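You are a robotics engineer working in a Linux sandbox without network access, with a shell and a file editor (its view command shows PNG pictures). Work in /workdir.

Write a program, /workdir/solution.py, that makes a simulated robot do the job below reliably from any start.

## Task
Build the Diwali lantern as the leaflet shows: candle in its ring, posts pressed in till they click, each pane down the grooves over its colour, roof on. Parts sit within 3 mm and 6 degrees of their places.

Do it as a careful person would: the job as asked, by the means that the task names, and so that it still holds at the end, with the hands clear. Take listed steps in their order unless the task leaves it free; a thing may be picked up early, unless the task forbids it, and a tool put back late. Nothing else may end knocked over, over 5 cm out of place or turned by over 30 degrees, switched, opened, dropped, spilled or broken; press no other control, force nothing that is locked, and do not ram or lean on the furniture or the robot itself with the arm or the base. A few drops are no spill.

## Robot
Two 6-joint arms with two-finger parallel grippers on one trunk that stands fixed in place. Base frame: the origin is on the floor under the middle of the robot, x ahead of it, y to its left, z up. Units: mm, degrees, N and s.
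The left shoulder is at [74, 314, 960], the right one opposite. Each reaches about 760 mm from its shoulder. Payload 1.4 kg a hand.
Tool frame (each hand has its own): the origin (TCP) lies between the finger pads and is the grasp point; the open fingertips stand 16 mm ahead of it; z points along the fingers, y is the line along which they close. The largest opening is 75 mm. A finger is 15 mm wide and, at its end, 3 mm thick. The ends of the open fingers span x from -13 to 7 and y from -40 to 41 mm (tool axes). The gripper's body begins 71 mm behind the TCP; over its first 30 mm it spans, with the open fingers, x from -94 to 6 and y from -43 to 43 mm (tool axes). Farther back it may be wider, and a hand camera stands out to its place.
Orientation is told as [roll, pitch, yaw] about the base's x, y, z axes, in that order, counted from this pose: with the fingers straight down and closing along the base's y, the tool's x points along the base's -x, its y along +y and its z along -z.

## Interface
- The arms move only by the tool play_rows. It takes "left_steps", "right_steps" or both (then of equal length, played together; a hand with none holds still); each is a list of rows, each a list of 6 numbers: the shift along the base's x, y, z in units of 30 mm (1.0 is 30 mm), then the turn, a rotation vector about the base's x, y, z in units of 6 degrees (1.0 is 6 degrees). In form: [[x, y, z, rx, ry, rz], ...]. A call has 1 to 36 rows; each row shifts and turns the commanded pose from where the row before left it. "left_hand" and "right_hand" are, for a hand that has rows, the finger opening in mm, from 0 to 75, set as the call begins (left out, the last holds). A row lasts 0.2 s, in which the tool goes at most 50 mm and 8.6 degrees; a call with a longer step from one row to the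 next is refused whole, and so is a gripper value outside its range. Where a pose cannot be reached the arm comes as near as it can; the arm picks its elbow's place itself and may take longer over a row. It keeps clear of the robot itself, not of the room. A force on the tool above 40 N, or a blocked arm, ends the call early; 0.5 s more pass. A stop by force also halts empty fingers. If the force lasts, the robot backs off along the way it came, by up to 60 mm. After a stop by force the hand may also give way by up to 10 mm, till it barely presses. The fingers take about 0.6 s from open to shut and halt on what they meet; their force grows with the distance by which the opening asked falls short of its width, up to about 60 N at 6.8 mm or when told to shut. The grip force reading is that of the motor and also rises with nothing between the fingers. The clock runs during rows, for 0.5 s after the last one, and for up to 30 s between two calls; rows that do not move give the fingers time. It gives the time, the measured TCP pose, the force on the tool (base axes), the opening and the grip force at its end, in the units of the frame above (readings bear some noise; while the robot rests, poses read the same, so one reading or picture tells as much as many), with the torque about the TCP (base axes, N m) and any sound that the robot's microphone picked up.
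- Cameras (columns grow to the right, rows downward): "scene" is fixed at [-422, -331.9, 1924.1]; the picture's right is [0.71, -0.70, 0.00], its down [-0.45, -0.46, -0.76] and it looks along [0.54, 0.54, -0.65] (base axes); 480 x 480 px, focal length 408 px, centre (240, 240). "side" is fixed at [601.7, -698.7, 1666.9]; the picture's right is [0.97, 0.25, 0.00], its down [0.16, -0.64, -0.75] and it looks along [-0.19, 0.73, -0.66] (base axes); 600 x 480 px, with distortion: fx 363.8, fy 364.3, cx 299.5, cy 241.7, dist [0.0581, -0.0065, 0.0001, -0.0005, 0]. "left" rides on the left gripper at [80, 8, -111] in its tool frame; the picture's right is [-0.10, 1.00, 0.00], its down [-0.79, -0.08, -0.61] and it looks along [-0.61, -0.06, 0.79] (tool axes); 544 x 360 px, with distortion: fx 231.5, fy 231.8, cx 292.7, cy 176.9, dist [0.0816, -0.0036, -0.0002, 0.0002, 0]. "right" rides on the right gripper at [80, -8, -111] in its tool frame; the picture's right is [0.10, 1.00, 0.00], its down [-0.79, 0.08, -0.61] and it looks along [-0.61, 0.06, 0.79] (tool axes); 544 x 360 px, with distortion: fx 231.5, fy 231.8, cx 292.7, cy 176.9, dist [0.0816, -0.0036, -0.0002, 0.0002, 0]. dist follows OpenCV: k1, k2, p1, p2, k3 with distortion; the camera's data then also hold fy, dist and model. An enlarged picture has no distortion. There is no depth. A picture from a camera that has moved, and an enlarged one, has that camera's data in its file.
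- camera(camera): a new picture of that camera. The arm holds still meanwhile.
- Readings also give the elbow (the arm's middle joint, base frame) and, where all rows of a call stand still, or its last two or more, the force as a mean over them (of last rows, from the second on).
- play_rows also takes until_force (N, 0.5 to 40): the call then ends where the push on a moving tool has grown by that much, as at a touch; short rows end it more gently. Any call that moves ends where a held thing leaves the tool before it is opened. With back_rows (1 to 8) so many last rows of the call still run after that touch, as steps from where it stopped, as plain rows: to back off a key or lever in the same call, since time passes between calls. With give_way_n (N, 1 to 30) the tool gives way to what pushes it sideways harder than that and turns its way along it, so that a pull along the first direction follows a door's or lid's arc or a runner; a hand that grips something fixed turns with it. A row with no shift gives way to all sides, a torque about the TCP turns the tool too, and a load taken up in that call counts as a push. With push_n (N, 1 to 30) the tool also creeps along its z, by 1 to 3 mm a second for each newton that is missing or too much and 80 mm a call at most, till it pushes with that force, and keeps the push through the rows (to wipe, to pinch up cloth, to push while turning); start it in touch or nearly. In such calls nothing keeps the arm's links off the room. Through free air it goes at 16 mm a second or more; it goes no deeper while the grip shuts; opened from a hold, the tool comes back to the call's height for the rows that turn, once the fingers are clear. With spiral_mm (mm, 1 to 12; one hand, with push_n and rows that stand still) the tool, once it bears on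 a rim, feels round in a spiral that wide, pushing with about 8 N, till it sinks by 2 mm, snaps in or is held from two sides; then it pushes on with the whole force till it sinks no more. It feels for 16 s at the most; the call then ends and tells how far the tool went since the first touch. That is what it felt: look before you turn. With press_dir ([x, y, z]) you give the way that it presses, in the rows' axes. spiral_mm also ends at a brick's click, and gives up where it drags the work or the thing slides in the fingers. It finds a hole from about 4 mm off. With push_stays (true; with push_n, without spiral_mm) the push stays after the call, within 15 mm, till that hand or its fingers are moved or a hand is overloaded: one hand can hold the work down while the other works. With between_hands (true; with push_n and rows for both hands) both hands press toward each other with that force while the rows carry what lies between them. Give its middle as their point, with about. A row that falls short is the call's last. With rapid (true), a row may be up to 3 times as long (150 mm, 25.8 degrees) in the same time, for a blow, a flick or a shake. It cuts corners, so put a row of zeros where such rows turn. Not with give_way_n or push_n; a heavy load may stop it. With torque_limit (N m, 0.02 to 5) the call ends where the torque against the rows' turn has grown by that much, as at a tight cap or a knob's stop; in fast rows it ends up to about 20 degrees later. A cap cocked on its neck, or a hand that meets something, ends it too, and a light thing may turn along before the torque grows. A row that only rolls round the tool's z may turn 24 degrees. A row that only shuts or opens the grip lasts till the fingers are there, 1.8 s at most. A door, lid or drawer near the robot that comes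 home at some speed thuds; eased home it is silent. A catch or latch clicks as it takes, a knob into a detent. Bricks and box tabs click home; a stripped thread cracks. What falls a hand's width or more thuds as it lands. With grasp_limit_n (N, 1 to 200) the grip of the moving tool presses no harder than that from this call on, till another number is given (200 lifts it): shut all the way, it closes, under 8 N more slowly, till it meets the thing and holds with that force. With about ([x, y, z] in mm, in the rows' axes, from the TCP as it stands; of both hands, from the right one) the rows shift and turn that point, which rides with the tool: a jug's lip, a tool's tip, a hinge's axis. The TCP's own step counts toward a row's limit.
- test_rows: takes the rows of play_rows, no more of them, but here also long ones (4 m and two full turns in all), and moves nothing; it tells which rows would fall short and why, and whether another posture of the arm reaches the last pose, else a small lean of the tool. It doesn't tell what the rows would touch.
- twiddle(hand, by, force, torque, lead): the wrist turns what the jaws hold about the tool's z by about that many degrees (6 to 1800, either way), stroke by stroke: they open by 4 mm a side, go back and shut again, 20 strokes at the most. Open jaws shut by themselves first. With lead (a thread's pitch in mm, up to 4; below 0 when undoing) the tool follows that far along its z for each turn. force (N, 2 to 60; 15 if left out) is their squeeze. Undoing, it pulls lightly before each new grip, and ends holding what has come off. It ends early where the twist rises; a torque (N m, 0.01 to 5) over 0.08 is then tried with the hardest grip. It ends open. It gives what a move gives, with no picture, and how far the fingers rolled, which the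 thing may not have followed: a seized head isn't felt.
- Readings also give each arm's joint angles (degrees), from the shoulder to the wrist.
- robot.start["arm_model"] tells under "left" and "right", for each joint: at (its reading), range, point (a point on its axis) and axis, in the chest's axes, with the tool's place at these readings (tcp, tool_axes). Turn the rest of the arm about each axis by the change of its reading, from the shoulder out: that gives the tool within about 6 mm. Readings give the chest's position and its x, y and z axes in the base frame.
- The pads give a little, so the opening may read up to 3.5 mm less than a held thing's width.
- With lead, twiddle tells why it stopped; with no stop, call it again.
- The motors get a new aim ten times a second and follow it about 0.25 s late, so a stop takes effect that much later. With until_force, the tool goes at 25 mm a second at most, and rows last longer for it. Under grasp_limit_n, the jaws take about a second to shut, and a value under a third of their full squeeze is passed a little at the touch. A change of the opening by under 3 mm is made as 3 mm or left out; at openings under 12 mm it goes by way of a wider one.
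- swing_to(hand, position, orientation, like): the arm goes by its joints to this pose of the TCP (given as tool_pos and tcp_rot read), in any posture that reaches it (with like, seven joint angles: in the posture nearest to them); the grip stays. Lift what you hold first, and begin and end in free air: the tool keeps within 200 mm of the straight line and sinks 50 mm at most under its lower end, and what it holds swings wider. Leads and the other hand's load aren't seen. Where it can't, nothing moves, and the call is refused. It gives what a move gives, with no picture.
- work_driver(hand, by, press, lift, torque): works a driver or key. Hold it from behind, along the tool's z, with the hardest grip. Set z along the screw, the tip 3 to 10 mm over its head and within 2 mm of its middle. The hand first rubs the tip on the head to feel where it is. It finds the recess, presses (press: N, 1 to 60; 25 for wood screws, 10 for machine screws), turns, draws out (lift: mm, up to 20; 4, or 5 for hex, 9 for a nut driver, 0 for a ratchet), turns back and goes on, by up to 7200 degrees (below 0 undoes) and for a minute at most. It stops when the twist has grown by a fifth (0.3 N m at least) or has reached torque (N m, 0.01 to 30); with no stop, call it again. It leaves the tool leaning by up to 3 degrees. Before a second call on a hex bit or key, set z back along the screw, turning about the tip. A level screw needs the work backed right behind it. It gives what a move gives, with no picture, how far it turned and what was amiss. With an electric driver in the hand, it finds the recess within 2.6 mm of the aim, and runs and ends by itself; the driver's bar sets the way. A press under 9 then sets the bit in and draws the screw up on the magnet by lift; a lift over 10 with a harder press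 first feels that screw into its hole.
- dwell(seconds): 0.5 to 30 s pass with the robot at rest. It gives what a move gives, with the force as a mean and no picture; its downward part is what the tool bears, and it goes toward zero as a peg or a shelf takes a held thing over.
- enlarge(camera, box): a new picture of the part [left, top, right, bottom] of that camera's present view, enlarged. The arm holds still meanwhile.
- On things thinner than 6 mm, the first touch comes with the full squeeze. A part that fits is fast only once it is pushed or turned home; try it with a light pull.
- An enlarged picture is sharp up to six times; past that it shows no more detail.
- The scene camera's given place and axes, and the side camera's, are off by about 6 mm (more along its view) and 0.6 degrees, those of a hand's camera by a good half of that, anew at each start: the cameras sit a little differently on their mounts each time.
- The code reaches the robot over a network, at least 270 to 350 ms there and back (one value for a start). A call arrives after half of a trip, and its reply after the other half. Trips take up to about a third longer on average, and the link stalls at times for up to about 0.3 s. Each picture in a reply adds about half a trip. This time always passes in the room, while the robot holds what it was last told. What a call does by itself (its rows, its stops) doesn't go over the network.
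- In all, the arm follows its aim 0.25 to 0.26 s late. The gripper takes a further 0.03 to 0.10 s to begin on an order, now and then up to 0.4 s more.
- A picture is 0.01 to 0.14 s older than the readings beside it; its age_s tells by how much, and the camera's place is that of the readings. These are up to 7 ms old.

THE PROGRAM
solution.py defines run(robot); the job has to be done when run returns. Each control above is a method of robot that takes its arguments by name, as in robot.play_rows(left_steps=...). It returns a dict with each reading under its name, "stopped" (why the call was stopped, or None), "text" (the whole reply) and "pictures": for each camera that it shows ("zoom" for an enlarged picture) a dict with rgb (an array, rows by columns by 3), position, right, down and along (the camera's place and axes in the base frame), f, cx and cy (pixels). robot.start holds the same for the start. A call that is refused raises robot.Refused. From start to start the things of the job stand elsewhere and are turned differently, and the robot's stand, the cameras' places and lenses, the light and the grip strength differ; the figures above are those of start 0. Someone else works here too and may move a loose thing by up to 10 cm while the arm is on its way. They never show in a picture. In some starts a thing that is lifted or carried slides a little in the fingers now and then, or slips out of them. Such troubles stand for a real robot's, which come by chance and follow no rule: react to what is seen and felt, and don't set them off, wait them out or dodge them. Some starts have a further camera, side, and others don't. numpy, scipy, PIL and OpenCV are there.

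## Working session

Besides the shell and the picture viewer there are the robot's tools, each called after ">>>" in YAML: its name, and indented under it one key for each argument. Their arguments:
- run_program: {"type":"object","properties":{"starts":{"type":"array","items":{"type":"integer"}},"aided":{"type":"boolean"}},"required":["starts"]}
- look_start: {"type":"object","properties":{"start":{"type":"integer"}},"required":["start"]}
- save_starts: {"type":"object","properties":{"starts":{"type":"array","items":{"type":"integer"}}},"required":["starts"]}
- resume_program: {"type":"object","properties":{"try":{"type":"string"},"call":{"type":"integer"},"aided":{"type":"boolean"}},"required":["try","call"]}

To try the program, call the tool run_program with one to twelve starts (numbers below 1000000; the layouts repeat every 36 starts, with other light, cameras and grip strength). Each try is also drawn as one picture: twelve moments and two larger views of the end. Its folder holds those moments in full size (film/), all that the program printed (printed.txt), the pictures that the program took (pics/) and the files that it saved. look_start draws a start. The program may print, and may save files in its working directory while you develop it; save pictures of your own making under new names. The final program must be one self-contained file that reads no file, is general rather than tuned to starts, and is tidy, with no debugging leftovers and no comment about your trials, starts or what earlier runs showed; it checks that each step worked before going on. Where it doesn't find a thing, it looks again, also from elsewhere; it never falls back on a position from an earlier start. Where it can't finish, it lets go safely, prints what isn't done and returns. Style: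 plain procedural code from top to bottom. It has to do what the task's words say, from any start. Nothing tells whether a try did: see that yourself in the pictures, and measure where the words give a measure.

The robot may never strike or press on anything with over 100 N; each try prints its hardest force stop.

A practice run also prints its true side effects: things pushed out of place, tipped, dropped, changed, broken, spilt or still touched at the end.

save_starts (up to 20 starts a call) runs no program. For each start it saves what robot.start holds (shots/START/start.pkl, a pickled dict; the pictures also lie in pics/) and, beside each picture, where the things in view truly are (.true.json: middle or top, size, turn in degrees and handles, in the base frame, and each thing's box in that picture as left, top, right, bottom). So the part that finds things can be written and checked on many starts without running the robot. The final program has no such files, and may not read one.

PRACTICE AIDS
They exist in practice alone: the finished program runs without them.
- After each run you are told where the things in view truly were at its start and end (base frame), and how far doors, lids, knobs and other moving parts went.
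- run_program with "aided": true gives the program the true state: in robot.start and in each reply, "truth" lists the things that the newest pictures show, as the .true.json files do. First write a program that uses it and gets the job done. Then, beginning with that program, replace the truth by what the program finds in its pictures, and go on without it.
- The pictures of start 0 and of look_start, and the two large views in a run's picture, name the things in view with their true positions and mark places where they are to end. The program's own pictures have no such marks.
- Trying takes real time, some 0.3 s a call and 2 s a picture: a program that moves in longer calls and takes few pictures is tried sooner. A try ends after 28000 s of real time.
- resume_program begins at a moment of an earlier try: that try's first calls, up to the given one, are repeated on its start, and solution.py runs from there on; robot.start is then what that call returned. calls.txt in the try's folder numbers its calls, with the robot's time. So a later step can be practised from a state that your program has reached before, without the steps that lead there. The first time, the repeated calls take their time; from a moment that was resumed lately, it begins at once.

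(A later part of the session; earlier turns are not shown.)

```bash
cd /workdir; python3 -c "
import json,glob,pickle,os
for s in range(36):
    T={}
    for f in glob.glob(f'shots/{s}/pics/*.true.json'):
        for t in json.load(open(f))['things']:
            T[(t['name'],tuple(t['centre']))]=t
    d=pickle.load(open(f'shots/{s}/start.pkl','rb'))
    print('==',s,list(d['pictures']),d['left_tool_pos'],d['right_tool_pos'],d['chest position'], d['pictures']['scene']['position'])
    for k in sorted(T):
        t=T[k]
        if 'pane' in k[0] or 'post' in k[0]: continue
        print('   ',k,t.get('size'),t.get('yaw'))
    print('    posts',[(k[1][:2],T[k]['yaw']) for k in sorted(T) if 'post' in k[0]], [T[k]['size'] for k in sorted(T) if 'post' in k[0]][0])
    print('    panes',[(k[0][:3],k[1][:2],T[k]['yaw']) for k in sorted(T,key=lambda k:k[1]) if 'pane' in k[0]],[T[k]['size'] for k in sorted(T) if 'pane' in k[0]][0])
"
```

```text
== 0 ['scene', 'right', 'left', 'side'] [225.8, 502.3, 972.6] [291.6, -420.5, 970.9] [0.1, 0.0, 960.0] [-422.  -331.9 1924.1]
    ('battery candle', (369.0, 431.0, 784.0)) [38.0, 38.0, 62.0] 135.0
    ('lantern base', (423.0, 85.0, 764.0)) [152.0, 171.0, 22.0] -102.0
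    ('lantern roof', (478.0, -256.0, 790.0)) [150.0, 173.0, 74.0] -103.0
    ('teacloth', (495.0, 583.0, 768.0)) None None
    posts [((401.0, 249.0), -90.0), ((401.0, 309.0), -90.0), ((471.0, 249.0), -90.0), ((471.0, 309.0), -90.0), ((541.0, 249.0), -90.0), ((541.0, 309.0), -90.0)] [21.0, 20.0, 122.0]
    panes [('pin', (346.0, -86.0), -90.0), ('gre', (396.0, -86.0), -90.0), ('yel', (446.0, -86.0), -90.0), ('gre', (496.0, -86.0), -90.0), ('pin', (546.0, -86.0), -90.0), ('yel', (596.0, -86.0), -90.0)] [57.0, 3.0, 108.0]
== 1 ['scene', 'right', 'left', 'side'] [219.5, 507.7, 973.4] [296.4, -412.8, 970.4] [-0.0, -0.0, 959.9] [   7.5 -210.9 2266.6]
    ('battery candle', (393.0, 400.0, 784.0)) [38.0, 38.0, 62.0] 145.0
    ('lantern base', (494.0, 148.0, 764.0)) [152.0, 171.0, 22.0] 93.0
    ('lantern roof', (501.0, -252.0, 790.0)) [150.0, 173.0, 74.0] 30.0
    ('teacloth', (495.0, 583.0, 768.0)) None None
    posts [((401.0, 249.0), -90.0), ((401.0, 309.0), -90.0), ((471.0, 249.0), -90.0), ((471.0, 309.0), -90.0), ((541.0, 249.0), -90.0), ((541.0, 309.0), -90.0)] [21.0, 20.0, 122.0]
    panes [('pin', (346.0, -86.0), -90.0), ('gre', (396.0, -86.0), -90.0), ('yel', (446.0, -86.0), -90.0), ('gre', (496.0, -86.0), -90.0), ('pin', (546.0, -86.0), -90.0), ('yel', (596.0, -86.0), -90.0)] [57.0, 3.0, 108.0]
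== 2 ['scene', 'right', 'left', 'side'] [276.5, 447.1, 971.2] [248.0, -479.4, 972.1] [-0.1, 0.1, 960.0] [ -59.2 -260.  2321.7]
    ('battery candle', (357.0, 238.0, 784.0)) [38.0, 38.0, 62.0] 45.0
    ('lantern base', (445.0, 0.0, 764.0)) [152.0, 171.0, 22.0] -85.0
    ('lantern roof', (458.0, -404.0, 790.0)) [150.0, 173.0, 74.0] 45.0
    ('teacloth', (445.0, 433.0, 768.0)) None None
    posts [((351.0, 99.0), -90.0), ((351.0, 159.0), -90.0), ((421.0, 99.0), -90.0), ((421.0, 159.0), -90.0), ((491.0, 99.0), -90.0), ((491.0, 159.0), -90.0)] [21.0, 20.0, 122.0]
    panes [('pin', (296.0, -236.0), -90.0), ('gre', (346.0, -236.0), -90.0), ('yel', (396.0, -236.0), -90.0), ('gre', (446.0, -236.0), -90.0), ('pin', (496.0, -236.0), -90.0), ('yel', (546.0, -236.0), -90.0)] [57.0, 3.0, 108.0]
== 3 ['scene', 'right', 'left', 'side'] [280.8, 280.1, 1023.7] [302.0, -399.5, 971.0] [-0.0, 0.1, 960.0] [ 112.1 -336.8 2183.1]
    ('battery candle', (285.0, 410.0, 784.0)) [38.0, 38.0, 62.0] 160.0
    ('cream parts board', (367.0, 77.0, 759.0)) [800.0, 320.0, 28.0] -90.0
    ('lantern base', (320.0, 122.0, 764.0)) [152.0, 171.0, 22.0] -1.0
    ('lantern roof', (378.0, -296.0, 790.0)) [150.0, 173.0, 74.0] -104.0
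    posts [((297.0, 247.0), -90.0), ((297.0, 307.0), -90.0), ((367.0, 247.0), -90.0), ((367.0, 307.0), -90.0), ((437.0, 247.0), -90.0), ((437.0, 307.0), -90.0)] [21.0, 20.0, 122.0]
    panes [('pin', (243.0, -88.0), -90.0), ('gre', (293.0, -88.0), -90.0), ('yel', (343.0, -88.0), -90.0), ('gre', (393.0, -88.0), -90.0), ('pin', (443.0, -88.0), -90.0), ('yel', (493.0, -88.0), -90.0)] [57.0, 3.0, 108.0]
== 4 ['scene', 'right', 'left', 'side'] [251.1, 477.7, 1030.5] [272.2, -446.8, 972.0] [0.0, 0.0, 960.0] [ -58.8 -181.4 2289.6]
    ('battery candle', (387.0, 391.0, 784.0)) [38.0, 38.0, 62.0] -118.0
    ('lantern base', (491.0, 10.0, 764.0)) [152.0, 171.0, 22.0] 180.0
    ('lantern roof', (455.0, -289.0, 790.0)) [150.0, 173.0, 74.0] -79.0
    ('teacloth', (495.0, 533.0, 768.0)) None None
    posts [((401.0, 199.0), -90.0), ((401.0, 259.0), -90.0), ((471.0, 199.0), -90.0), ((471.0, 259.0), -90.0), ((541.0, 199.0), -90.0), ((541.0, 259.0), -90.0)] [21.0, 20.0, 122.0]
    panes [('pin', (346.0, -136.0), -90.0), ('gre', (396.0, -136.0), -90.0), ('yel', (446.0, -136.0), -90.0), ('gre', (496.0, -136.0), -90.0), ('pin', (546.0, -136.0), -90.0), ('yel', (596.0, -136.0), -90.0)] [57.0, 3.0, 108.0]
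== 5 ['scene', 'right', 'left', 'side'] [266.2, 456.7, 1015.7] [259.8, -469.2, 974.9] [0.1, -0.0, 960.0] [-226.1  -24.4 2333.6]
    ('battery candle', (419.0, 323.0, 784.0)) [38.0, 38.0, 62.0] -56.0
    ('lantern base', (467.0, -29.0, 764.0)) [152.0, 171.0, 22.0] -81.0
    ('lantern roof', (554.0, -346.0, 790.0)) [150.0, 173.0, 74.0] 131.0
    ('teacloth', (545.0, 483.0, 768.0)) None None
    posts [((451.0, 149.0), -90.0), ((451.0, 209.0), -90.0), ((521.0, 149.0), -90.0), ((521.0, 209.0), -90.0), ((591.0, 149.0), -90.0), ((591.0, 209.0), -90.0)] [21.0, 20.0, 122.0]
    panes [('pin', (396.0, -186.0), -90.0), ('gre', (446.0, -186.0), -90.0), ('yel', (496.0, -186.0), -90.0), ('gre', (546.0, -186.0), -90.0), ('pin', (596.0, -186.0), -90.0), ('yel', (646.0, -186.0), -90.0)] [57.0, 3.0, 108.0]
== 6 ['scene', 'right', 'left', 'side'] [280.8, 434.8, 971.5] [241.9, -489.8, 972.9] [0.0, -0.0, 960.1] [ -64.4 -190.2 2309. ]
    ('battery candle', (369.0, 251.0, 784.0)) [38.0, 38.0, 62.0] 81.0
    ('lantern base', (428.0, -64.0, 764.0)) [152.0, 171.0, 22.0] -63.0
    ('lantern roof', (479.0, -376.0, 790.0)) [150.0, 173.0, 74.0] -66.0
    ('teacloth', (495.0, 433.0, 768.0)) None None
    posts [((401.0, 99.0), -90.0), ((401.0, 159.0), -90.0), ((471.0, 99.0), -90.0), ((471.0, 159.0), -90.0), ((541.0, 99.0), -90.0), ((541.0, 159.0), -90.0)] [21.0, 20.0, 122.0]
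    panes [('pin', (346.0, -236.0), -90.0), ('gre', (396.0, -236.0), -90.0), ('yel', (446.0, -236.0), -90.0), ('gre', (496.0, -236.0), -90.0), ('pin', (546.0, -236.0), -90.0), ('yel', (596.0, -236.0), -90.0)] [57.0, 3.0, 108.0]
== 7 ['scene', 'right', 'left', 'side'] [277.0, 439.6, 971.4] [244.7, -482.7, 971.6] [-0.0, -0.1, 960.1] [-154.6 -419.8 2082.9]
    ('battery candle', (473.0, 226.0, 784.0)) [38.0, 38.0, 62.0] 66.0
    ('lantern base', (417.0, -43.0, 764.0)) [152.0, 171.0, 22.0] 124.0
    ('lantern roof', (508.0, -393.0, 790.0)) [150.0, 173.0, 74.0] 142.0
    ('teacloth', (545.0, 433.0, 768.0)) None None
    posts [((451.0, 99.0), -90.0), ((451.0, 159.0), -90.0), ((521.0, 99.0), -90.0), ((521.0, 159.0), -90.0), ((591.0, 99.0), -90.0), ((591.0, 159.0), -90.0)] [21.0, 20.0, 122.0]
    panes [('pin', (396.0, -236.0), -90.0), ('gre', (446.0, -236.0), -90.0), ('yel', (496.0, -236.0), -90.0), ('gre', (546.0, -236.0), -90.0), ('pin', (596.0, -236.0), -90.0), ('yel', (646.0, -236.0), -90.0)] [57.0, 3.0, 108.0]
== 8 ['scene', 'right', 'left', 'side'] [244.7, 483.9, 1017.7] [278.6, -442.4, 971.3] [-0.0, -0.0, 960.0] [ -57.6 -298.  2169.2]
    ('battery candle', (476.0, 338.0, 784.0)) [38.0, 38.0, 62.0] -105.0
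    ('lantern base', (491.0, 90.0, 764.0)) [152.0, 171.0, 22.0] -94.0
    ('lantern roof', (434.0, -329.0, 790.0)) [150.0, 173.0, 74.0] 70.0
    ('teacloth', (545.0, 533.0, 768.0)) None None
    posts [((449.0, 188.0), -90.0), ((449.0, 248.0), -90.0), ((519.0, 188.0), -90.0), ((519.0, 248.0), -90.0), ((589.0, 188.0), -90.0), ((589.0, 248.0), -90.0)] [21.0, 20.0, 122.0]
    panes [('pin', (394.0, -147.0), -90.0), ('gre', (444.0, -147.0), -90.0), ('yel', (494.0, -147.0), -90.0), ('gre', (544.0, -147.0), -90.0), ('pin', (594.0, -147.0), -90.0), ('yel', (644.0, -147.0), -90.0)] [57.0, 3.0, 108.0]
== 9 ['scene', 'right', 'left', 'side'] [275.9, 445.7, 972.0] [248.3, -479.9, 1003.2] [-0.2, -0.0, 960.1] [-1012.   -860.3  2255.4]
    ('battery candle', (410.0, 223.0, 784.0)) [38.0, 38.0, 62.0] 151.0
    ('lantern base', (478.0, -7.0, 764.0)) [152.0, 171.0, 22.0] 96.0
    ('lantern roof', (407.0, -443.0, 790.0)) [150.0, 173.0, 74.0] 111.0
    ('teacloth', (495.0, 433.0, 768.0)) None None
    posts [((399.0, 94.0), -90.0), ((399.0, 154.0), -90.0), ((469.0, 94.0), -90.0), ((469.0, 154.0), -90.0), ((539.0, 94.0), -90.0), ((539.0, 154.0), -90.0)] [21.0, 20.0, 122.0]
    panes [('pin', (343.0, -240.0), -90.0), ('gre', (393.0, -241.0), -90.0), ('yel', (443.0, -241.0), -90.0), ('gre', (493.0, -241.0), -90.0), ('pin', (543.0, -241.0), -90.0), ('yel', (593.0, -241.0), -90.0)] [57.0, 3.0, 108.0]
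== 10 ['scene', 'right', 'left', 'side'] [325.8, 223.7, 1009.8] [279.1, -439.4, 1025.0] [-0.1, 0.0, 960.0] [-827.5 -502.5 1945. ]
    ('battery candle', (424.0, 366.0, 784.0)) [38.0, 38.0, 62.0] -66.0
    ('cream parts board', (521.0, 29.0, 759.0)) [800.0, 320.0, 28.0] -90.0
    ('lantern base', (446.0, 73.0, 764.0)) [152.0, 171.0, 22.0] 0.0
    ('lantern roof', (566.0, -294.0, 790.0)) [150.0, 173.0, 74.0] -46.0
    posts [((451.0, 199.0), -90.0), ((451.0, 259.0), -90.0), ((521.0, 199.0), -90.0), ((521.0, 259.0), -90.0), ((591.0, 199.0), -90.0), ((591.0, 259.0), -90.0)] [21.0, 20.0, 122.0]
    panes [('pin', (396.0, -136.0), -90.0), ('gre', (446.0, -136.0), -90.0), ('yel', (496.0, -136.0), -90.0), ('gre', (546.0, -136.0), -90.0), ('pin', (596.0, -136.0), -90.0), ('yel', (646.0, -136.0), -90.0)] [57.0, 3.0, 108.0]
== 11 ['scene', 'right', 'left', 'side'] [257.5, 475.0, 972.5] [267.0, -454.1, 972.9] [0.1, -0.0, 960.0] [-266.9  -81.3 2283.5]
    ('battery candle', (362.0, 360.0, 784.0)) [38.0, 38.0, 62.0] -112.0
    ('lantern base', (511.0, -8.0, 764.0)) [152.0, 171.0, 22.0] 88.0
    ('lantern roof', (495.0, -282.0, 790.0)) [150.0, 173.0, 74.0] 16.0
    ('teacloth', (495.0, 533.0, 768.0)) None None
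    posts [((397.0, 186.0), -90.0), ((397.0, 246.0), -90.0), ((467.0, 186.0), -90.0), ((467.0, 246.0), -90.0), ((537.0, 187.0), -90.0), ((537.0, 247.0), -90.0)] [21.0, 20.0, 122.0]
    panes [('pin', (344.0, -149.0), -90.0), ('gre', (394.0, -149.0), -90.0), ('yel', (444.0, -149.0), -90.0), ('gre', (494.0, -148.0), -90.0), ('pin', (544.0, -148.0), -90.0), ('yel', (594.0, -148.0), -90.0)] [57.0, 3.0, 108.0]
== 12 ['scene', 'right', 'left', 'side'] [245.7, 479.3, 971.3] [276.8, -445.9, 971.8] [-0.1, 0.1, 960.0] [  19.2 -472.  2028.6]
    ('battery candle', (408.0, 379.0, 784.0)) [38.0, 38.0, 62.0] 100.0
    ('lantern base', (504.0, 35.0, 764.0)) [152.0, 171.0, 22.0] 111.0
    ('lantern roof', (353.0, -270.0, 790.0)) [150.0, 173.0, 74.0] 115.0
    ('teacloth', (495.0, 533.0, 768.0)) None None
    posts [((401.0, 199.0), -90.0), ((401.0, 259.0), -90.0), ((471.0, 199.0), -90.0), ((471.0, 259.0), -90.0), ((541.0, 199.0), -90.0), ((541.0, 259.0), -90.0)] [21.0, 20.0, 122.0]
    panes [('pin', (346.0, -136.0), -90.0), ('gre', (396.0, -136.0), -90.0), ('yel', (446.0, -136.0), -90.0), ('gre', (496.0, -136.0), -90.0), ('pin', (546.0, -136.0), -90.0), ('yel', (596.0, -136.0), -90.0)] [57.0, 3.0, 108.0]
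== 13 ['scene', 'right', 'left', 'side'] [291.4, 423.6, 971.3] [227.6, -498.2, 1027.5] [0.1, 0.0, 960.0] [ -75.1 -488.6 2096. ]
    ('battery candle', (485.0, 244.0, 784.0)) [38.0, 38.0, 62.0] -42.0
    ('lantern base', (469.0, -84.0, 764.0)) [152.0, 171.0, 22.0] -50.0
    ('lantern roof', (576.0, -467.0, 790.0)) [150.0, 173.0, 74.0] -95.0
    ('teacloth', (545.0, 383.0, 768.0)) None None
    posts [((451.0, 49.0), -90.0), ((451.0, 109.0), -90.0), ((521.0, 49.0), -90.0), ((521.0, 109.0), -90.0), ((591.0, 49.0), -90.0), ((591.0, 109.0), -90.0)] [21.0, 20.0, 122.0]
    panes [('pin', (396.0, -286.0), -90.0), ('gre', (446.0, -286.0), -90.0), ('yel', (496.0, -286.0), -90.0), ('gre', (546.0, -286.0), -90.0), ('pin', (596.0, -286.0), -90.0), ('yel', (646.0, -286.0), -90.0)] [57.0, 3.0, 108.0]
== 14 ['scene', 'right', 'left', 'side'] [260.5, 468.3, 971.7] [264.9, -458.5, 971.8] [-0.1, -0.0, 960.0] [  -8.5 -311.  2214.8]
    ('battery candle', (402.0, 285.0, 784.0)) [38.0, 38.0, 62.0] -37.0
    ('lantern base', (424.0, 33.0, 764.0)) [152.0, 171.0, 22.0] -76.0
    ('lantern roof', (510.0, -349.0, 790.0)) [150.0, 173.0, 74.0] 165.0
    ('teacloth', (495.0, 483.0, 768.0)) None None
    posts [((401.0, 149.0), -90.0), ((401.0, 209.0), -90.0), ((471.0, 149.0), -90.0), ((471.0, 209.0), -90.0), ((541.0, 149.0), -90.0), ((541.0, 209.0), -90.0)] [21.0, 20.0, 122.0]
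    panes [('pin', (346.0, -186.0), -90.0), ('gre', (396.0, -186.0), -90.0), ('yel', (446.0, -186.0), -90.0), ('gre', (496.0, -186.0), -90.0), ('pin', (546.0, -186.0), -90.0), ('yel', (596.0, -186.0), -90.0)] [57.0, 3.0, 108.0]
== 15 ['scene', 'right', 'left', 'side'] [290.7, 420.4, 972.1] [301.9, -253.6, 973.3] [-0.2, -0.0, 959.9] [  98.5 -662.  1990.2]
    ('battery candle', (489.0, 218.0, 784.0)) [38.0, 38.0, 62.0] 178.0
    ('lantern base', (488.0, -95.0, 764.0)) [152.0, 171.0, 22.0] 131.0
    ('lantern roof', (485.0, -492.0, 790.0)) [150.0, 173.0, 74.0] 73.0
    ('teacloth', (545.0, 383.0, 768.0)) None None
    posts [((451.0, 49.0), -90.0), ((451.0, 109.0), -90.0), ((521.0, 49.0), -90.0), ((521.0, 109.0), -90.0), ((591.0, 49.0), -90.0), ((591.0, 109.0), -90.0)] [21.0, 20.0, 122.0]
    panes [('pin', (396.0, -286.0), -90.0), ('gre', (446.0, -286.0), -90.0), ('yel', (496.0, -286.0), -90.0), ('gre', (546.0, -286.0), -90.0), ('pin', (596.0, -286.0), -90.0), ('yel', (646.0, -286.0), -90.0)] [57.0, 3.0, 108.0]
== 16 ['scene', 'right', 'left', 'side'] [294.1, 409.9, 970.2] [219.0, -508.7, 971.7] [-0.1, 0.1, 960.1] [ 798.5 -695.6 1772.6]
    ('battery candle', (354.0, 171.0, 784.0)) [38.0, 38.0, 62.0] -180.0
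    ('lantern base', (355.0, -79.0, 764.0)) [152.0, 171.0, 22.0] -47.0
    ('lantern roof', (408.0, -409.0, 790.0)) [150.0, 173.0, 74.0] 175.0
    ('teacloth', (445.0, 383.0, 768.0)) None None
    posts [((351.0, 49.0), -90.0), ((351.0, 109.0), -90.0), ((421.0, 49.0), -90.0), ((421.0, 109.0), -90.0), ((491.0, 49.0), -90.0), ((491.0, 109.0), -90.0)] [21.0, 20.0, 122.0]
    panes [('pin', (296.0, -286.0), -90.0), ('gre', (346.0, -286.0), -90.0), ('yel', (396.0, -286.0), -90.0), ('gre', (446.0, -286.0), -90.0), ('pin', (496.0, -286.0), -90.0), ('yel', (546.0, -286.0), -90.0)] [57.0, 3.0, 108.0]
== 17 ['scene', 'right', 'left', 'side'] [240.4, 486.2, 972.8] [280.7, -436.2, 1017.0] [0.1, 0.2, 959.8] [ 665.8 -772.5 2288.4]
    ('battery candle', (420.0, 382.0, 784.0)) [38.0, 38.0, 62.0] 165.0
    ('lantern base', (480.0, 84.0, 764.0)) [152.0, 171.0, 22.0] 98.0
    ('lantern roof', (459.0, -345.0, 790.0)) [150.0, 173.0, 74.0] 135.0
    ('teacloth', (495.0, 533.0, 768.0)) None None
    posts [((401.0, 199.0), -90.0), ((401.0, 259.0), -90.0), ((471.0, 199.0), -90.0), ((471.0, 259.0), -90.0), ((541.0, 199.0), -90.0), ((541.0, 259.0), -90.0)] [21.0, 20.0, 122.0]
    panes [('pin', (346.0, -136.0), -90.0), ('gre', (396.0, -136.0), -90.0), ('yel', (446.0, -136.0), -90.0), ('gre', (496.0, -136.0), -90.0), ('pin', (546.0, -136.0), -90.0), ('yel', (596.0, -136.0), -90.0)] [57.0, 3.0, 108.0]
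== 18 ['scene', 'right', 'left', 'side'] [237.7, 483.7, 1022.6] [279.6, -436.2, 970.4] [-0.0, 0.1, 959.8] [-201.2 -273.1 2114.2]
    ('battery candle', (411.0, 382.0, 784.0)) [38.0, 38.0, 62.0] 5.0
    ('lantern base', (454.0, 87.0, 764.0)) [152.0, 171.0, 22.0] 89.0
    ('lantern roof', (403.0, -289.0, 790.0)) [150.0, 173.0, 74.0] -171.0
    ('teacloth', (545.0, 533.0, 768.0)) None None
    posts [((451.0, 199.0), -90.0), ((451.0, 259.0), -90.0), ((521.0, 199.0), -90.0), ((521.0, 259.0), -90.0), ((591.0, 199.0), -90.0), ((591.0, 259.0), -90.0)] [21.0, 20.0, 122.0]
    panes [('pin', (396.0, -136.0), -90.0), ('gre', (446.0, -136.0), -90.0), ('yel', (496.0, -136.0), -90.0), ('gre', (546.0, -136.0), -90.0), ('pin', (596.0, -136.0), -90.0), ('yel', (646.0, -136.0), -90.0)] [57.0, 3.0, 108.0]
== 19 ['scene', 'right', 'left', 'side'] [266.5, 460.0, 971.8] [295.2, -154.1, 973.3] [0.1, -0.1, 959.9] [ 603.6 -303.2 2252.3]
    ('battery candle', (351.0, 310.0, 784.0)) [38.0, 38.0, 62.0] -26.0
    ('lantern base', (322.0, -16.0, 764.0)) [152.0, 171.0, 22.0] 11.0
    ('lantern roof', (434.0, -346.0, 790.0)) [150.0, 173.0, 74.0] 164.0
    ('teacloth', (445.0, 483.0, 768.0)) None None
    posts [((351.0, 149.0), -90.0), ((351.0, 209.0), -90.0), ((421.0, 149.0), -90.0), ((421.0, 209.0), -90.0), ((491.0, 149.0), -90.0), ((491.0, 209.0), -90.0)] [21.0, 20.0, 122.0]
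    panes [('pin', (296.0, -186.0), -90.0), ('gre', (346.0, -186.0), -90.0), ('yel', (396.0, -186.0), -90.0), ('gre', (446.0, -186.0), -90.0), ('pin', (496.0, -186.0), -90.0), ('yel', (546.0, -186.0), -90.0)] [57.0, 3.0, 108.0]
== 20 ['scene', 'right', 'left', 'side'] [265.5, 459.1, 972.0] [258.9, -465.7, 970.9] [-0.0, 0.1, 959.9] [-245.1  -75.4 2322.4]
    ('battery candle', (423.0, 318.0, 784.0)) [38.0, 38.0, 62.0] -56.0
    ('lantern base', (432.0, -17.0, 764.0)) [152.0, 171.0, 22.0] -23.0
    ('lantern roof', (505.0, -381.0, 790.0)) [150.0, 173.0, 74.0] -144.0
    ('teacloth', (545.0, 483.0, 768.0)) None None
    posts [((451.0, 149.0), -90.0), ((451.0, 209.0), -90.0), ((521.0, 149.0), -90.0), ((521.0, 209.0), -90.0), ((591.0, 149.0), -90.0), ((591.0, 209.0), -90.0)] [21.0, 20.0, 122.0]
    panes [('pin', (396.0, -186.0), -90.0), ('gre', (446.0, -186.0), -90.0), ('yel', (496.0, -186.0), -90.0), ('gre', (546.0, -186.0), -90.0), ('pin', (596.0, -186.0), -90.0), ('yel', (646.0, -186.0), -90.0)] [57.0, 3.0, 108.0]
== 21 ['scene', 'right', 'left', 'side'] [325.6, 225.7, 973.5] [265.2, -77.4, 1021.3] [-0.0, 0.1, 960.1] [-280.  -716.8 2187.9]
    ('battery candle', (319.0, 371.0, 784.0)) [38.0, 38.0, 62.0] -95.0
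    ('cream parts board', (371.0, 29.0, 759.0)) [800.0, 320.0, 28.0] -90.0
    ('lantern base', (309.0, 55.0, 764.0)) [152.0, 171.0, 22.0] 40.0
    ('lantern roof', (296.0, -306.0, 790.0)) [150.0, 173.0, 74.0] 146.0
    posts [((301.0, 199.0), -90.0), ((301.0, 259.0), -90.0), ((371.0, 199.0), -90.0), ((371.0, 259.0), -90.0), ((441.0, 199.0), -90.0), ((441.0, 259.0), -90.0)] [21.0, 20.0, 122.0]
    panes [('pin', (246.0, -136.0), -90.0), ('gre', (296.0, -136.0), -90.0), ('yel', (346.0, -136.0), -90.0), ('gre', (396.0, -136.0), -90.0), ('pin', (446.0, -136.0), -90.0), ('yel', (496.0, -136.0), -90.0)] [57.0, 3.0, 108.0]
== 22 ['scene', 'right', 'left', 'side'] [324.5, 225.7, 995.4] [281.3, -435.8, 970.2] [-0.0, 0.1, 959.8] [ -84.4 -335.6 2122.1]
    ('battery candle', (433.0, 358.0, 784.0)) [38.0, 38.0, 62.0] -121.0
    ('cream parts board', (521.0, 29.0, 759.0)) [800.0, 320.0, 28.0] -90.0
    ('lantern base', (501.0, 100.0, 764.0)) [152.0, 171.0, 22.0] -96.0
    ('lantern roof', (516.0, -297.0, 790.0)) [150.0, 173.0, 74.0] 89.0
    posts [((451.0, 199.0), -90.0), ((451.0, 259.0), -90.0), ((521.0, 199.0), -90.0), ((521.0, 259.0), -90.0), ((591.0, 199.0), -90.0), ((591.0, 259.0), -90.0)] [21.0, 20.0, 122.0]
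    panes [('pin', (396.0, -136.0), -90.0), ('gre', (446.0, -136.0), -90.0), ('yel', (496.0, -136.0), -90.0), ('gre', (546.0, -136.0), -90.0), ('pin', (596.0, -136.0), -90.0), ('yel', (646.0, -136.0), -90.0)] [57.0, 3.0, 108.0]
== 23 ['scene', 'right', 'left', 'side'] [240.8, 487.4, 1032.4] [280.6, -436.9, 971.3] [-0.1, -0.0, 960.0] [  -6.9 -170.4 2311.1]
    ('battery candle', (439.0, 377.0, 784.0)) [38.0, 38.0, 62.0] -48.0
    ('lantern base', (399.0, 69.0, 764.0)) [152.0, 171.0, 22.0] 161.0
    ('lantern roof', (501.0, -291.0, 790.0)) [150.0, 173.0, 74.0] -164.0
    ('teacloth', (495.0, 533.0, 768.0)) None None
    posts [((401.0, 199.0), -90.0), ((401.0, 259.0), -90.0), ((471.0, 199.0), -90.0), ((471.0, 259.0), -90.0), ((541.0, 199.0), -90.0), ((541.0, 259.0), -90.0)] [21.0, 20.0, 122.0]
    panes [('pin', (346.0, -136.0), -90.0), ('gre', (396.0, -136.0), -90.0), ('yel', (446.0, -136.0), -90.0), ('gre', (496.0, -136.0), -90.0), ('pin', (546.0, -136.0), -90.0), ('yel', (596.0, -136.0), -90.0)] [57.0, 3.0, 108.0]
== 24 ['scene', 'right', 'left', 'side'] [290.4, 417.6, 971.5] [321.7, -226.6, 973.6] [0.2, 0.2, 960.0] [   5.1 -548.5 2091.4]
    ('battery candle', (348.0, 192.0, 784.0)) [38.0, 38.0, 62.0] 177.0
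    ('lantern base', (443.0, -54.0, 764.0)) [152.0, 171.0, 22.0] -85.0
    ('lantern roof', (502.0, -432.0, 790.0)) [150.0, 173.0, 74.0] 27.0
    ('teacloth', (445.0, 383.0, 768.0)) None None
    posts [((351.0, 49.0), -90.0), ((351.0, 109.0), -90.0), ((421.0, 49.0), -90.0), ((421.0, 109.0), -90.0), ((491.0, 49.0), -90.0), ((491.0, 109.0), -90.0)] [21.0, 20.0, 122.0]
    panes [('pin', (296.0, -286.0), -90.0), ('gre', (346.0, -286.0), -90.0), ('yel', (396.0, -286.0), -90.0), ('gre', (446.0, -286.0), -90.0), ('pin', (496.0, -286.0), -90.0), ('yel', (546.0, -286.0), -90.0)] [57.0, 3.0, 108.0]
== 25 ['scene', 'right', 'left', 'side'] [225.8, 502.5, 972.6] [291.8, -419.2, 991.8] [0.0, -0.0, 960.2] [ -88.9 -242.  2193.4]
    ('battery candle', (426.0, 408.0, 784.0)) [38.0, 38.0, 62.0] 4.0
    ('lantern base', (526.0, 128.0, 764.0)) [152.0, 171.0, 22.0] 165.0
    ('lantern roof', (469.0, -260.0, 790.0)) [150.0, 173.0, 74.0] -153.0
    ('teacloth', (545.0, 583.0, 768.0)) None None
    posts [((451.0, 249.0), -90.0), ((451.0, 309.0), -90.0), ((521.0, 249.0), -90.0), ((521.0, 309.0), -90.0), ((591.0, 249.0), -90.0), ((591.0, 309.0), -90.0)] [21.0, 20.0, 122.0]
    panes [('pin', (396.0, -86.0), -90.0), ('gre', (446.0, -86.0), -90.0), ('yel', (496.0, -86.0), -90.0), ('gre', (546.0, -86.0), -90.0), ('pin', (596.0, -86.0), -90.0), ('yel', (646.0, -86.0), -90.0)] [57.0, 3.0, 108.0]
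== 26 ['scene', 'right', 'left', 'side'] [263.8, 458.0, 1016.4] [260.3, -466.6, 972.5] [0.0, 0.1, 960.1] [ 763.6 -627.7 1861.4]
    ('battery candle', (398.0, 326.0, 784.0)) [38.0, 38.0, 62.0] 80.0
    ('lantern base', (520.0, -14.0, 764.0)) [152.0, 171.0, 22.0] -172.0
    ('lantern roof', (468.0, -364.0, 790.0)) [150.0, 173.0, 74.0] -18.0
    ('teacloth', (495.0, 483.0, 768.0)) None None
    posts [((401.0, 149.0), -90.0), ((401.0, 209.0), -90.0), ((471.0, 149.0), -90.0), ((471.0, 209.0), -90.0), ((541.0, 149.0), -90.0), ((541.0, 209.0), -90.0)] [21.0, 20.0, 122.0]
    panes [('pin', (346.0, -186.0), -90.0), ('gre', (396.0, -186.0), -90.0), ('yel', (446.0, -186.0), -90.0), ('gre', (496.0, -186.0), -90.0), ('pin', (546.0, -186.0), -90.0), ('yel', (596.0, -186.0), -90.0)] [57.0, 3.0, 108.0]
== 27 ['scene', 'right', 'left', 'side'] [298.3, 403.4, 971.0] [306.0, -250.7, 973.1] [-0.0, -0.0, 960.0] [ 803.8 -639.3 1942.8]
    ('battery candle', (271.0, 189.0, 784.0)) [38.0, 38.0, 62.0] -1.0
    ('lantern base', (309.0, -75.0, 764.0)) [152.0, 171.0, 22.0] 17.0
    ('lantern roof', (251.0, -474.0, 789.0)) [150.0, 173.0, 74.0] 54.0
    ('teacloth', (395.0, 383.0, 768.0)) None None
    posts [((301.0, 49.0), -90.0), ((301.0, 109.0), -90.0), ((371.0, 49.0), -90.0), ((371.0, 109.0), -90.0), ((441.0, 49.0), -90.0), ((441.0, 109.0), -90.0)] [21.0, 20.0, 122.0]
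    panes [('pin', (248.0, -286.0), -90.0), ('gre', (296.0, -286.0), -90.0), ('yel', (346.0, -286.0), -90.0), ('gre', (396.0, -286.0), -90.0), ('pin', (446.0, -286.0), -90.0), ('yel', (496.0, -286.0), -90.0)] [57.0, 3.0, 108.0]
== 28 ['scene', 'right', 'left', 'side'] [240.4, 487.8, 1006.5] [281.6, -435.4, 1013.5] [0.1, 0.1, 960.2] [-101.8 -222.3 2231.8]
    ('battery candle', (375.0, 328.0, 784.0)) [38.0, 38.0, 62.0] -50.0
    ('lantern base', (416.0, 78.0, 764.0)) [152.0, 171.0, 22.0] -113.0
    ('lantern roof', (542.0, -289.0, 790.0)) [150.0, 173.0, 74.0] -116.0
    ('teacloth', (495.0, 533.0, 768.0)) None None
    posts [((401.0, 199.0), -90.0), ((401.0, 259.0), -90.0), ((471.0, 199.0), -90.0), ((471.0, 259.0), -90.0), ((541.0, 199.0), -90.0), ((541.0, 259.0), -90.0)] [21.0, 20.0, 122.0]
    panes [('pin', (346.0, -136.0), -90.0), ('gre', (396.0, -136.0), -90.0), ('yel', (446.0, -136.0), -90.0), ('gre', (496.0, -136.0), -90.0), ('pin', (546.0, -136.0), -90.0), ('yel', (596.0, -136.0), -90.0)] [57.0, 3.0, 108.0]
== 29 ['scene', 'right', 'left', 'side'] [234.7, 492.6, 995.9] [284.0, -427.5, 970.8] [0.2, 0.1, 960.0] [ -373.5 -1225.2  2182.2]
    ('battery candle', (267.0, 341.0, 784.0)) [38.0, 38.0, 62.0] 176.0
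    ('lantern base', (284.0, 68.0, 764.0)) [152.0, 171.0, 22.0] -56.0
    ('lantern roof', (309.0, -330.0, 790.0)) [150.0, 173.0, 74.0] -138.0
    ('teacloth', (395.0, 533.0, 768.0)) None None
    posts [((301.0, 199.0), -90.0), ((301.0, 259.0), -90.0), ((371.0, 199.0), -90.0), ((371.0, 259.0), -90.0), ((441.0, 199.0), -90.0), ((441.0, 259.0), -90.0)] [21.0, 20.0, 122.0]
    panes [('pin', (246.0, -136.0), -90.0), ('gre', (296.0, -136.0), -90.0), ('yel', (346.0, -136.0), -90.0), ('gre', (396.0, -136.0), -90.0), ('pin', (446.0, -136.0), -90.0), ('yel', (496.0, -136.0), -90.0)] [57.0, 3.0, 108.0]
== 30 ['scene', 'right', 'left', 'side'] [289.2, 424.0, 972.0] [228.3, -496.5, 1029.7] [0.1, 0.0, 960.0] [-260.9 -223.8 2239.6]
    ('battery candle', (450.0, 222.0, 784.0)) [38.0, 38.0, 62.0] 178.0
    ('lantern base', (481.0, -78.0, 764.0)) [152.0, 171.0, 22.0] 82.0
    ('lantern roof', (532.0, -457.0, 790.0)) [150.0, 173.0, 74.0] -13.0
    ('teacloth', (545.0, 383.0, 768.0)) None None
    posts [((451.0, 49.0), -90.0), ((451.0, 109.0), -90.0), ((521.0, 49.0), -90.0), ((521.0, 109.0), -90.0), ((591.0, 49.0), -90.0), ((591.0, 109.0), -90.0)] [21.0, 20.0, 122.0]
    panes [('pin', (396.0, -286.0), -90.0), ('gre', (446.0, -286.0), -90.0), ('yel', (496.0, -286.0), -90.0), ('gre', (546.0, -286.0), -90.0), ('pin', (596.0, -286.0), -90.0), ('yel', (646.0, -286.0), -90.0)] [57.0, 3.0, 108.0]
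== 31 ['scene', 'right', 'left', 'side'] [279.7, 435.0, 970.4] [240.3, -486.3, 972.2] [-0.0, 0.0, 960.1] [ -21.8 -262.1 2328.7]
    ('battery candle', (386.0, 266.0, 784.0)) [38.0, 38.0, 62.0] -151.0
    ('lantern base', (441.0, -64.0, 764.0)) [152.0, 171.0, 22.0] -153.0
    ('lantern roof', (372.0, -441.0, 790.0)) [150.0, 173.0, 74.0] 25.0
    ('teacloth', (495.0, 433.0, 768.0)) None None
    posts [((401.0, 99.0), -90.0), ((401.0, 159.0), -90.0), ((471.0, 99.0), -90.0), ((471.0, 159.0), -90.0), ((541.0, 99.0), -90.0), ((541.0, 159.0), -90.0)] [21.0, 20.0, 122.0]
    panes [('pin', (346.0, -236.0), -90.0), ('gre', (396.0, -236.0), -90.0), ('yel', (446.0, -236.0), -90.0), ('gre', (496.0, -236.0), -90.0), ('pin', (546.0, -236.0), -90.0), ('yel', (596.0, -236.0), -90.0)] [57.0, 3.0, 108.0]
== 32 ['scene', 'right', 'left', 'side'] [259.2, 464.3, 1015.4] [266.0, -461.9, 971.3] [-0.1, -0.1, 960.1] [-191.3 -258.4 2230.7]
    ('battery candle', (339.0, 292.0, 784.0)) [38.0, 38.0, 62.0] -52.0
    ('lantern base', (323.0, 24.0, 764.0)) [152.0, 171.0, 22.0] -149.0
    ('lantern roof', (394.0, -377.0, 790.0)) [150.0, 173.0, 74.0] -103.0
    ('teacloth', (445.0, 483.0, 768.0)) None None
    posts [((351.0, 149.0), -90.0), ((351.0, 209.0), -90.0), ((421.0, 149.0), -90.0), ((421.0, 209.0), -90.0), ((491.0, 149.0), -90.0), ((491.0, 209.0), -90.0)] [21.0, 20.0, 122.0]
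    panes [('pin', (296.0, -186.0), -90.0), ('gre', (346.0, -186.0), -90.0), ('yel', (396.0, -186.0), -90.0), ('gre', (446.0, -186.0), -90.0), ('pin', (496.0, -186.0), -90.0), ('yel', (546.0, -186.0), -90.0)] [57.0, 3.0, 108.0]
== 33 ['scene', 'right', 'left', 'side'] [316.5, 110.9, 974.0] [238.9, -492.8, 972.4] [0.1, -0.1, 960.0] [-223.5 -387.2 2140.6]
    ('battery candle', (357.0, 221.0, 784.0)) [38.0, 38.0, 62.0] -73.0
    ('cream parts board', (421.0, -71.0, 759.0)) [800.0, 320.0, 28.0] -90.0
    ('lantern base', (333.0, -50.0, 764.0)) [152.0, 171.0, 22.0] -125.0
    ('lantern roof', (307.0, -413.0, 790.0)) [150.0, 173.0, 74.0] -48.0
    posts [((351.0, 99.0), -90.0), ((351.0, 159.0), -90.0), ((421.0, 99.0), -90.0), ((421.0, 159.0), -90.0), ((491.0, 99.0), -90.0), ((491.0, 159.0), -90.0)] [21.0, 20.0, 122.0]
    panes [('pin', (296.0, -236.0), -90.0), ('gre', (346.0, -236.0), -90.0), ('yel', (396.0, -236.0), -90.0), ('gre', (446.0, -236.0), -90.0), ('pin', (496.0, -236.0), -90.0), ('yel', (546.0, -236.0), -90.0)] [57.0, 3.0, 108.0]
== 34 ['scene', 'right', 'left', 'side'] [216.9, 510.9, 972.5] [296.9, -408.8, 971.2] [-0.1, 0.1, 960.0] [-382.6 -336.4 1968.9]
    ('battery candle', (370.0, 389.0, 784.0)) [38.0, 38.0, 62.0] 135.0
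    ('lantern base', (457.0, 132.0, 764.0)) [152.0, 171.0, 22.0] 102.0
    ('lantern roof', (446.0, -233.0, 790.0)) [150.0, 173.0, 74.0] 21.0
    ('teacloth', (445.0, 583.0, 768.0)) None None
    posts [((351.0, 249.0), -90.0), ((351.0, 309.0), -90.0), ((421.0, 249.0), -90.0), ((421.0, 309.0), -90.0), ((491.0, 249.0), -90.0), ((491.0, 309.0), -90.0)] [21.0, 20.0, 122.0]
    panes [('pin', (296.0, -86.0), -90.0), ('gre', (346.0, -86.0), -90.0), ('yel', (396.0, -86.0), -90.0), ('gre', (446.0, -86.0), -90.0), ('pin', (496.0, -86.0), -90.0), ('yel', (546.0, -86.0), -90.0)] [57.0, 3.0, 108.0]
== 35 ['scene', 'right', 'left', 'side'] [248.6, 478.6, 1012.8] [274.9, -445.9, 1011.7] [-0.0, 0.0, 960.0] [ -84.9 -328.5 2137.1]
    ('battery candle', (442.0, 331.0, 784.0)) [38.0, 38.0, 62.0] -132.0
    ('lantern base', (450.0, 25.0, 764.0)) [152.0, 171.0, 22.0] -106.0
    ('lantern roof', (438.0, -265.0, 790.0)) [150.0, 173.0, 74.0] 171.0
    ('teacloth', (545.0, 533.0, 768.0)) None None
    posts [((451.0, 199.0), -90.0), ((451.0, 259.0), -90.0), ((521.0, 199.0), -90.0), ((521.0, 259.0), -90.0), ((591.0, 199.0), -90.0), ((591.0, 259.0), -90.0)] [21.0, 20.0, 122.0]
    panes [('pin', (396.0, -136.0), -90.0), ('gre', (446.0, -136.0), -90.0), ('yel', (496.0, -136.0), -90.0), ('gre', (546.0, -136.0), -90.0), ('pin', (596.0, -136.0), -90.0), ('yel', (646.0, -136.0), -90.0)] [57.0, 3.0, 108.0]
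```

```bash
cd /workdir; mkdir -p v; python3 -c "
from PIL import Image
ims=[]
W=Image.new('RGB',(1800,1440))
for i,s in enumerate([0,1,3,10,16,21,26,29,33]):
    W.paste(Image.open(f'shots/{s}/pics/000_side.png'),((i%3)*600,(i//3)*480))
W.save('v/a.png')
W=Image.new('RGB',(1920,1440))
for i,s in enumerate([0,1,2,3,9,10,16,17,21,26,29,33]):
    W.paste(Image.open(f'shots/{s}/pics/000_scene.png'),((i%4)*480,(i//4)*480))
W.save('v/b.png')
"
```

```text
(no output)
```

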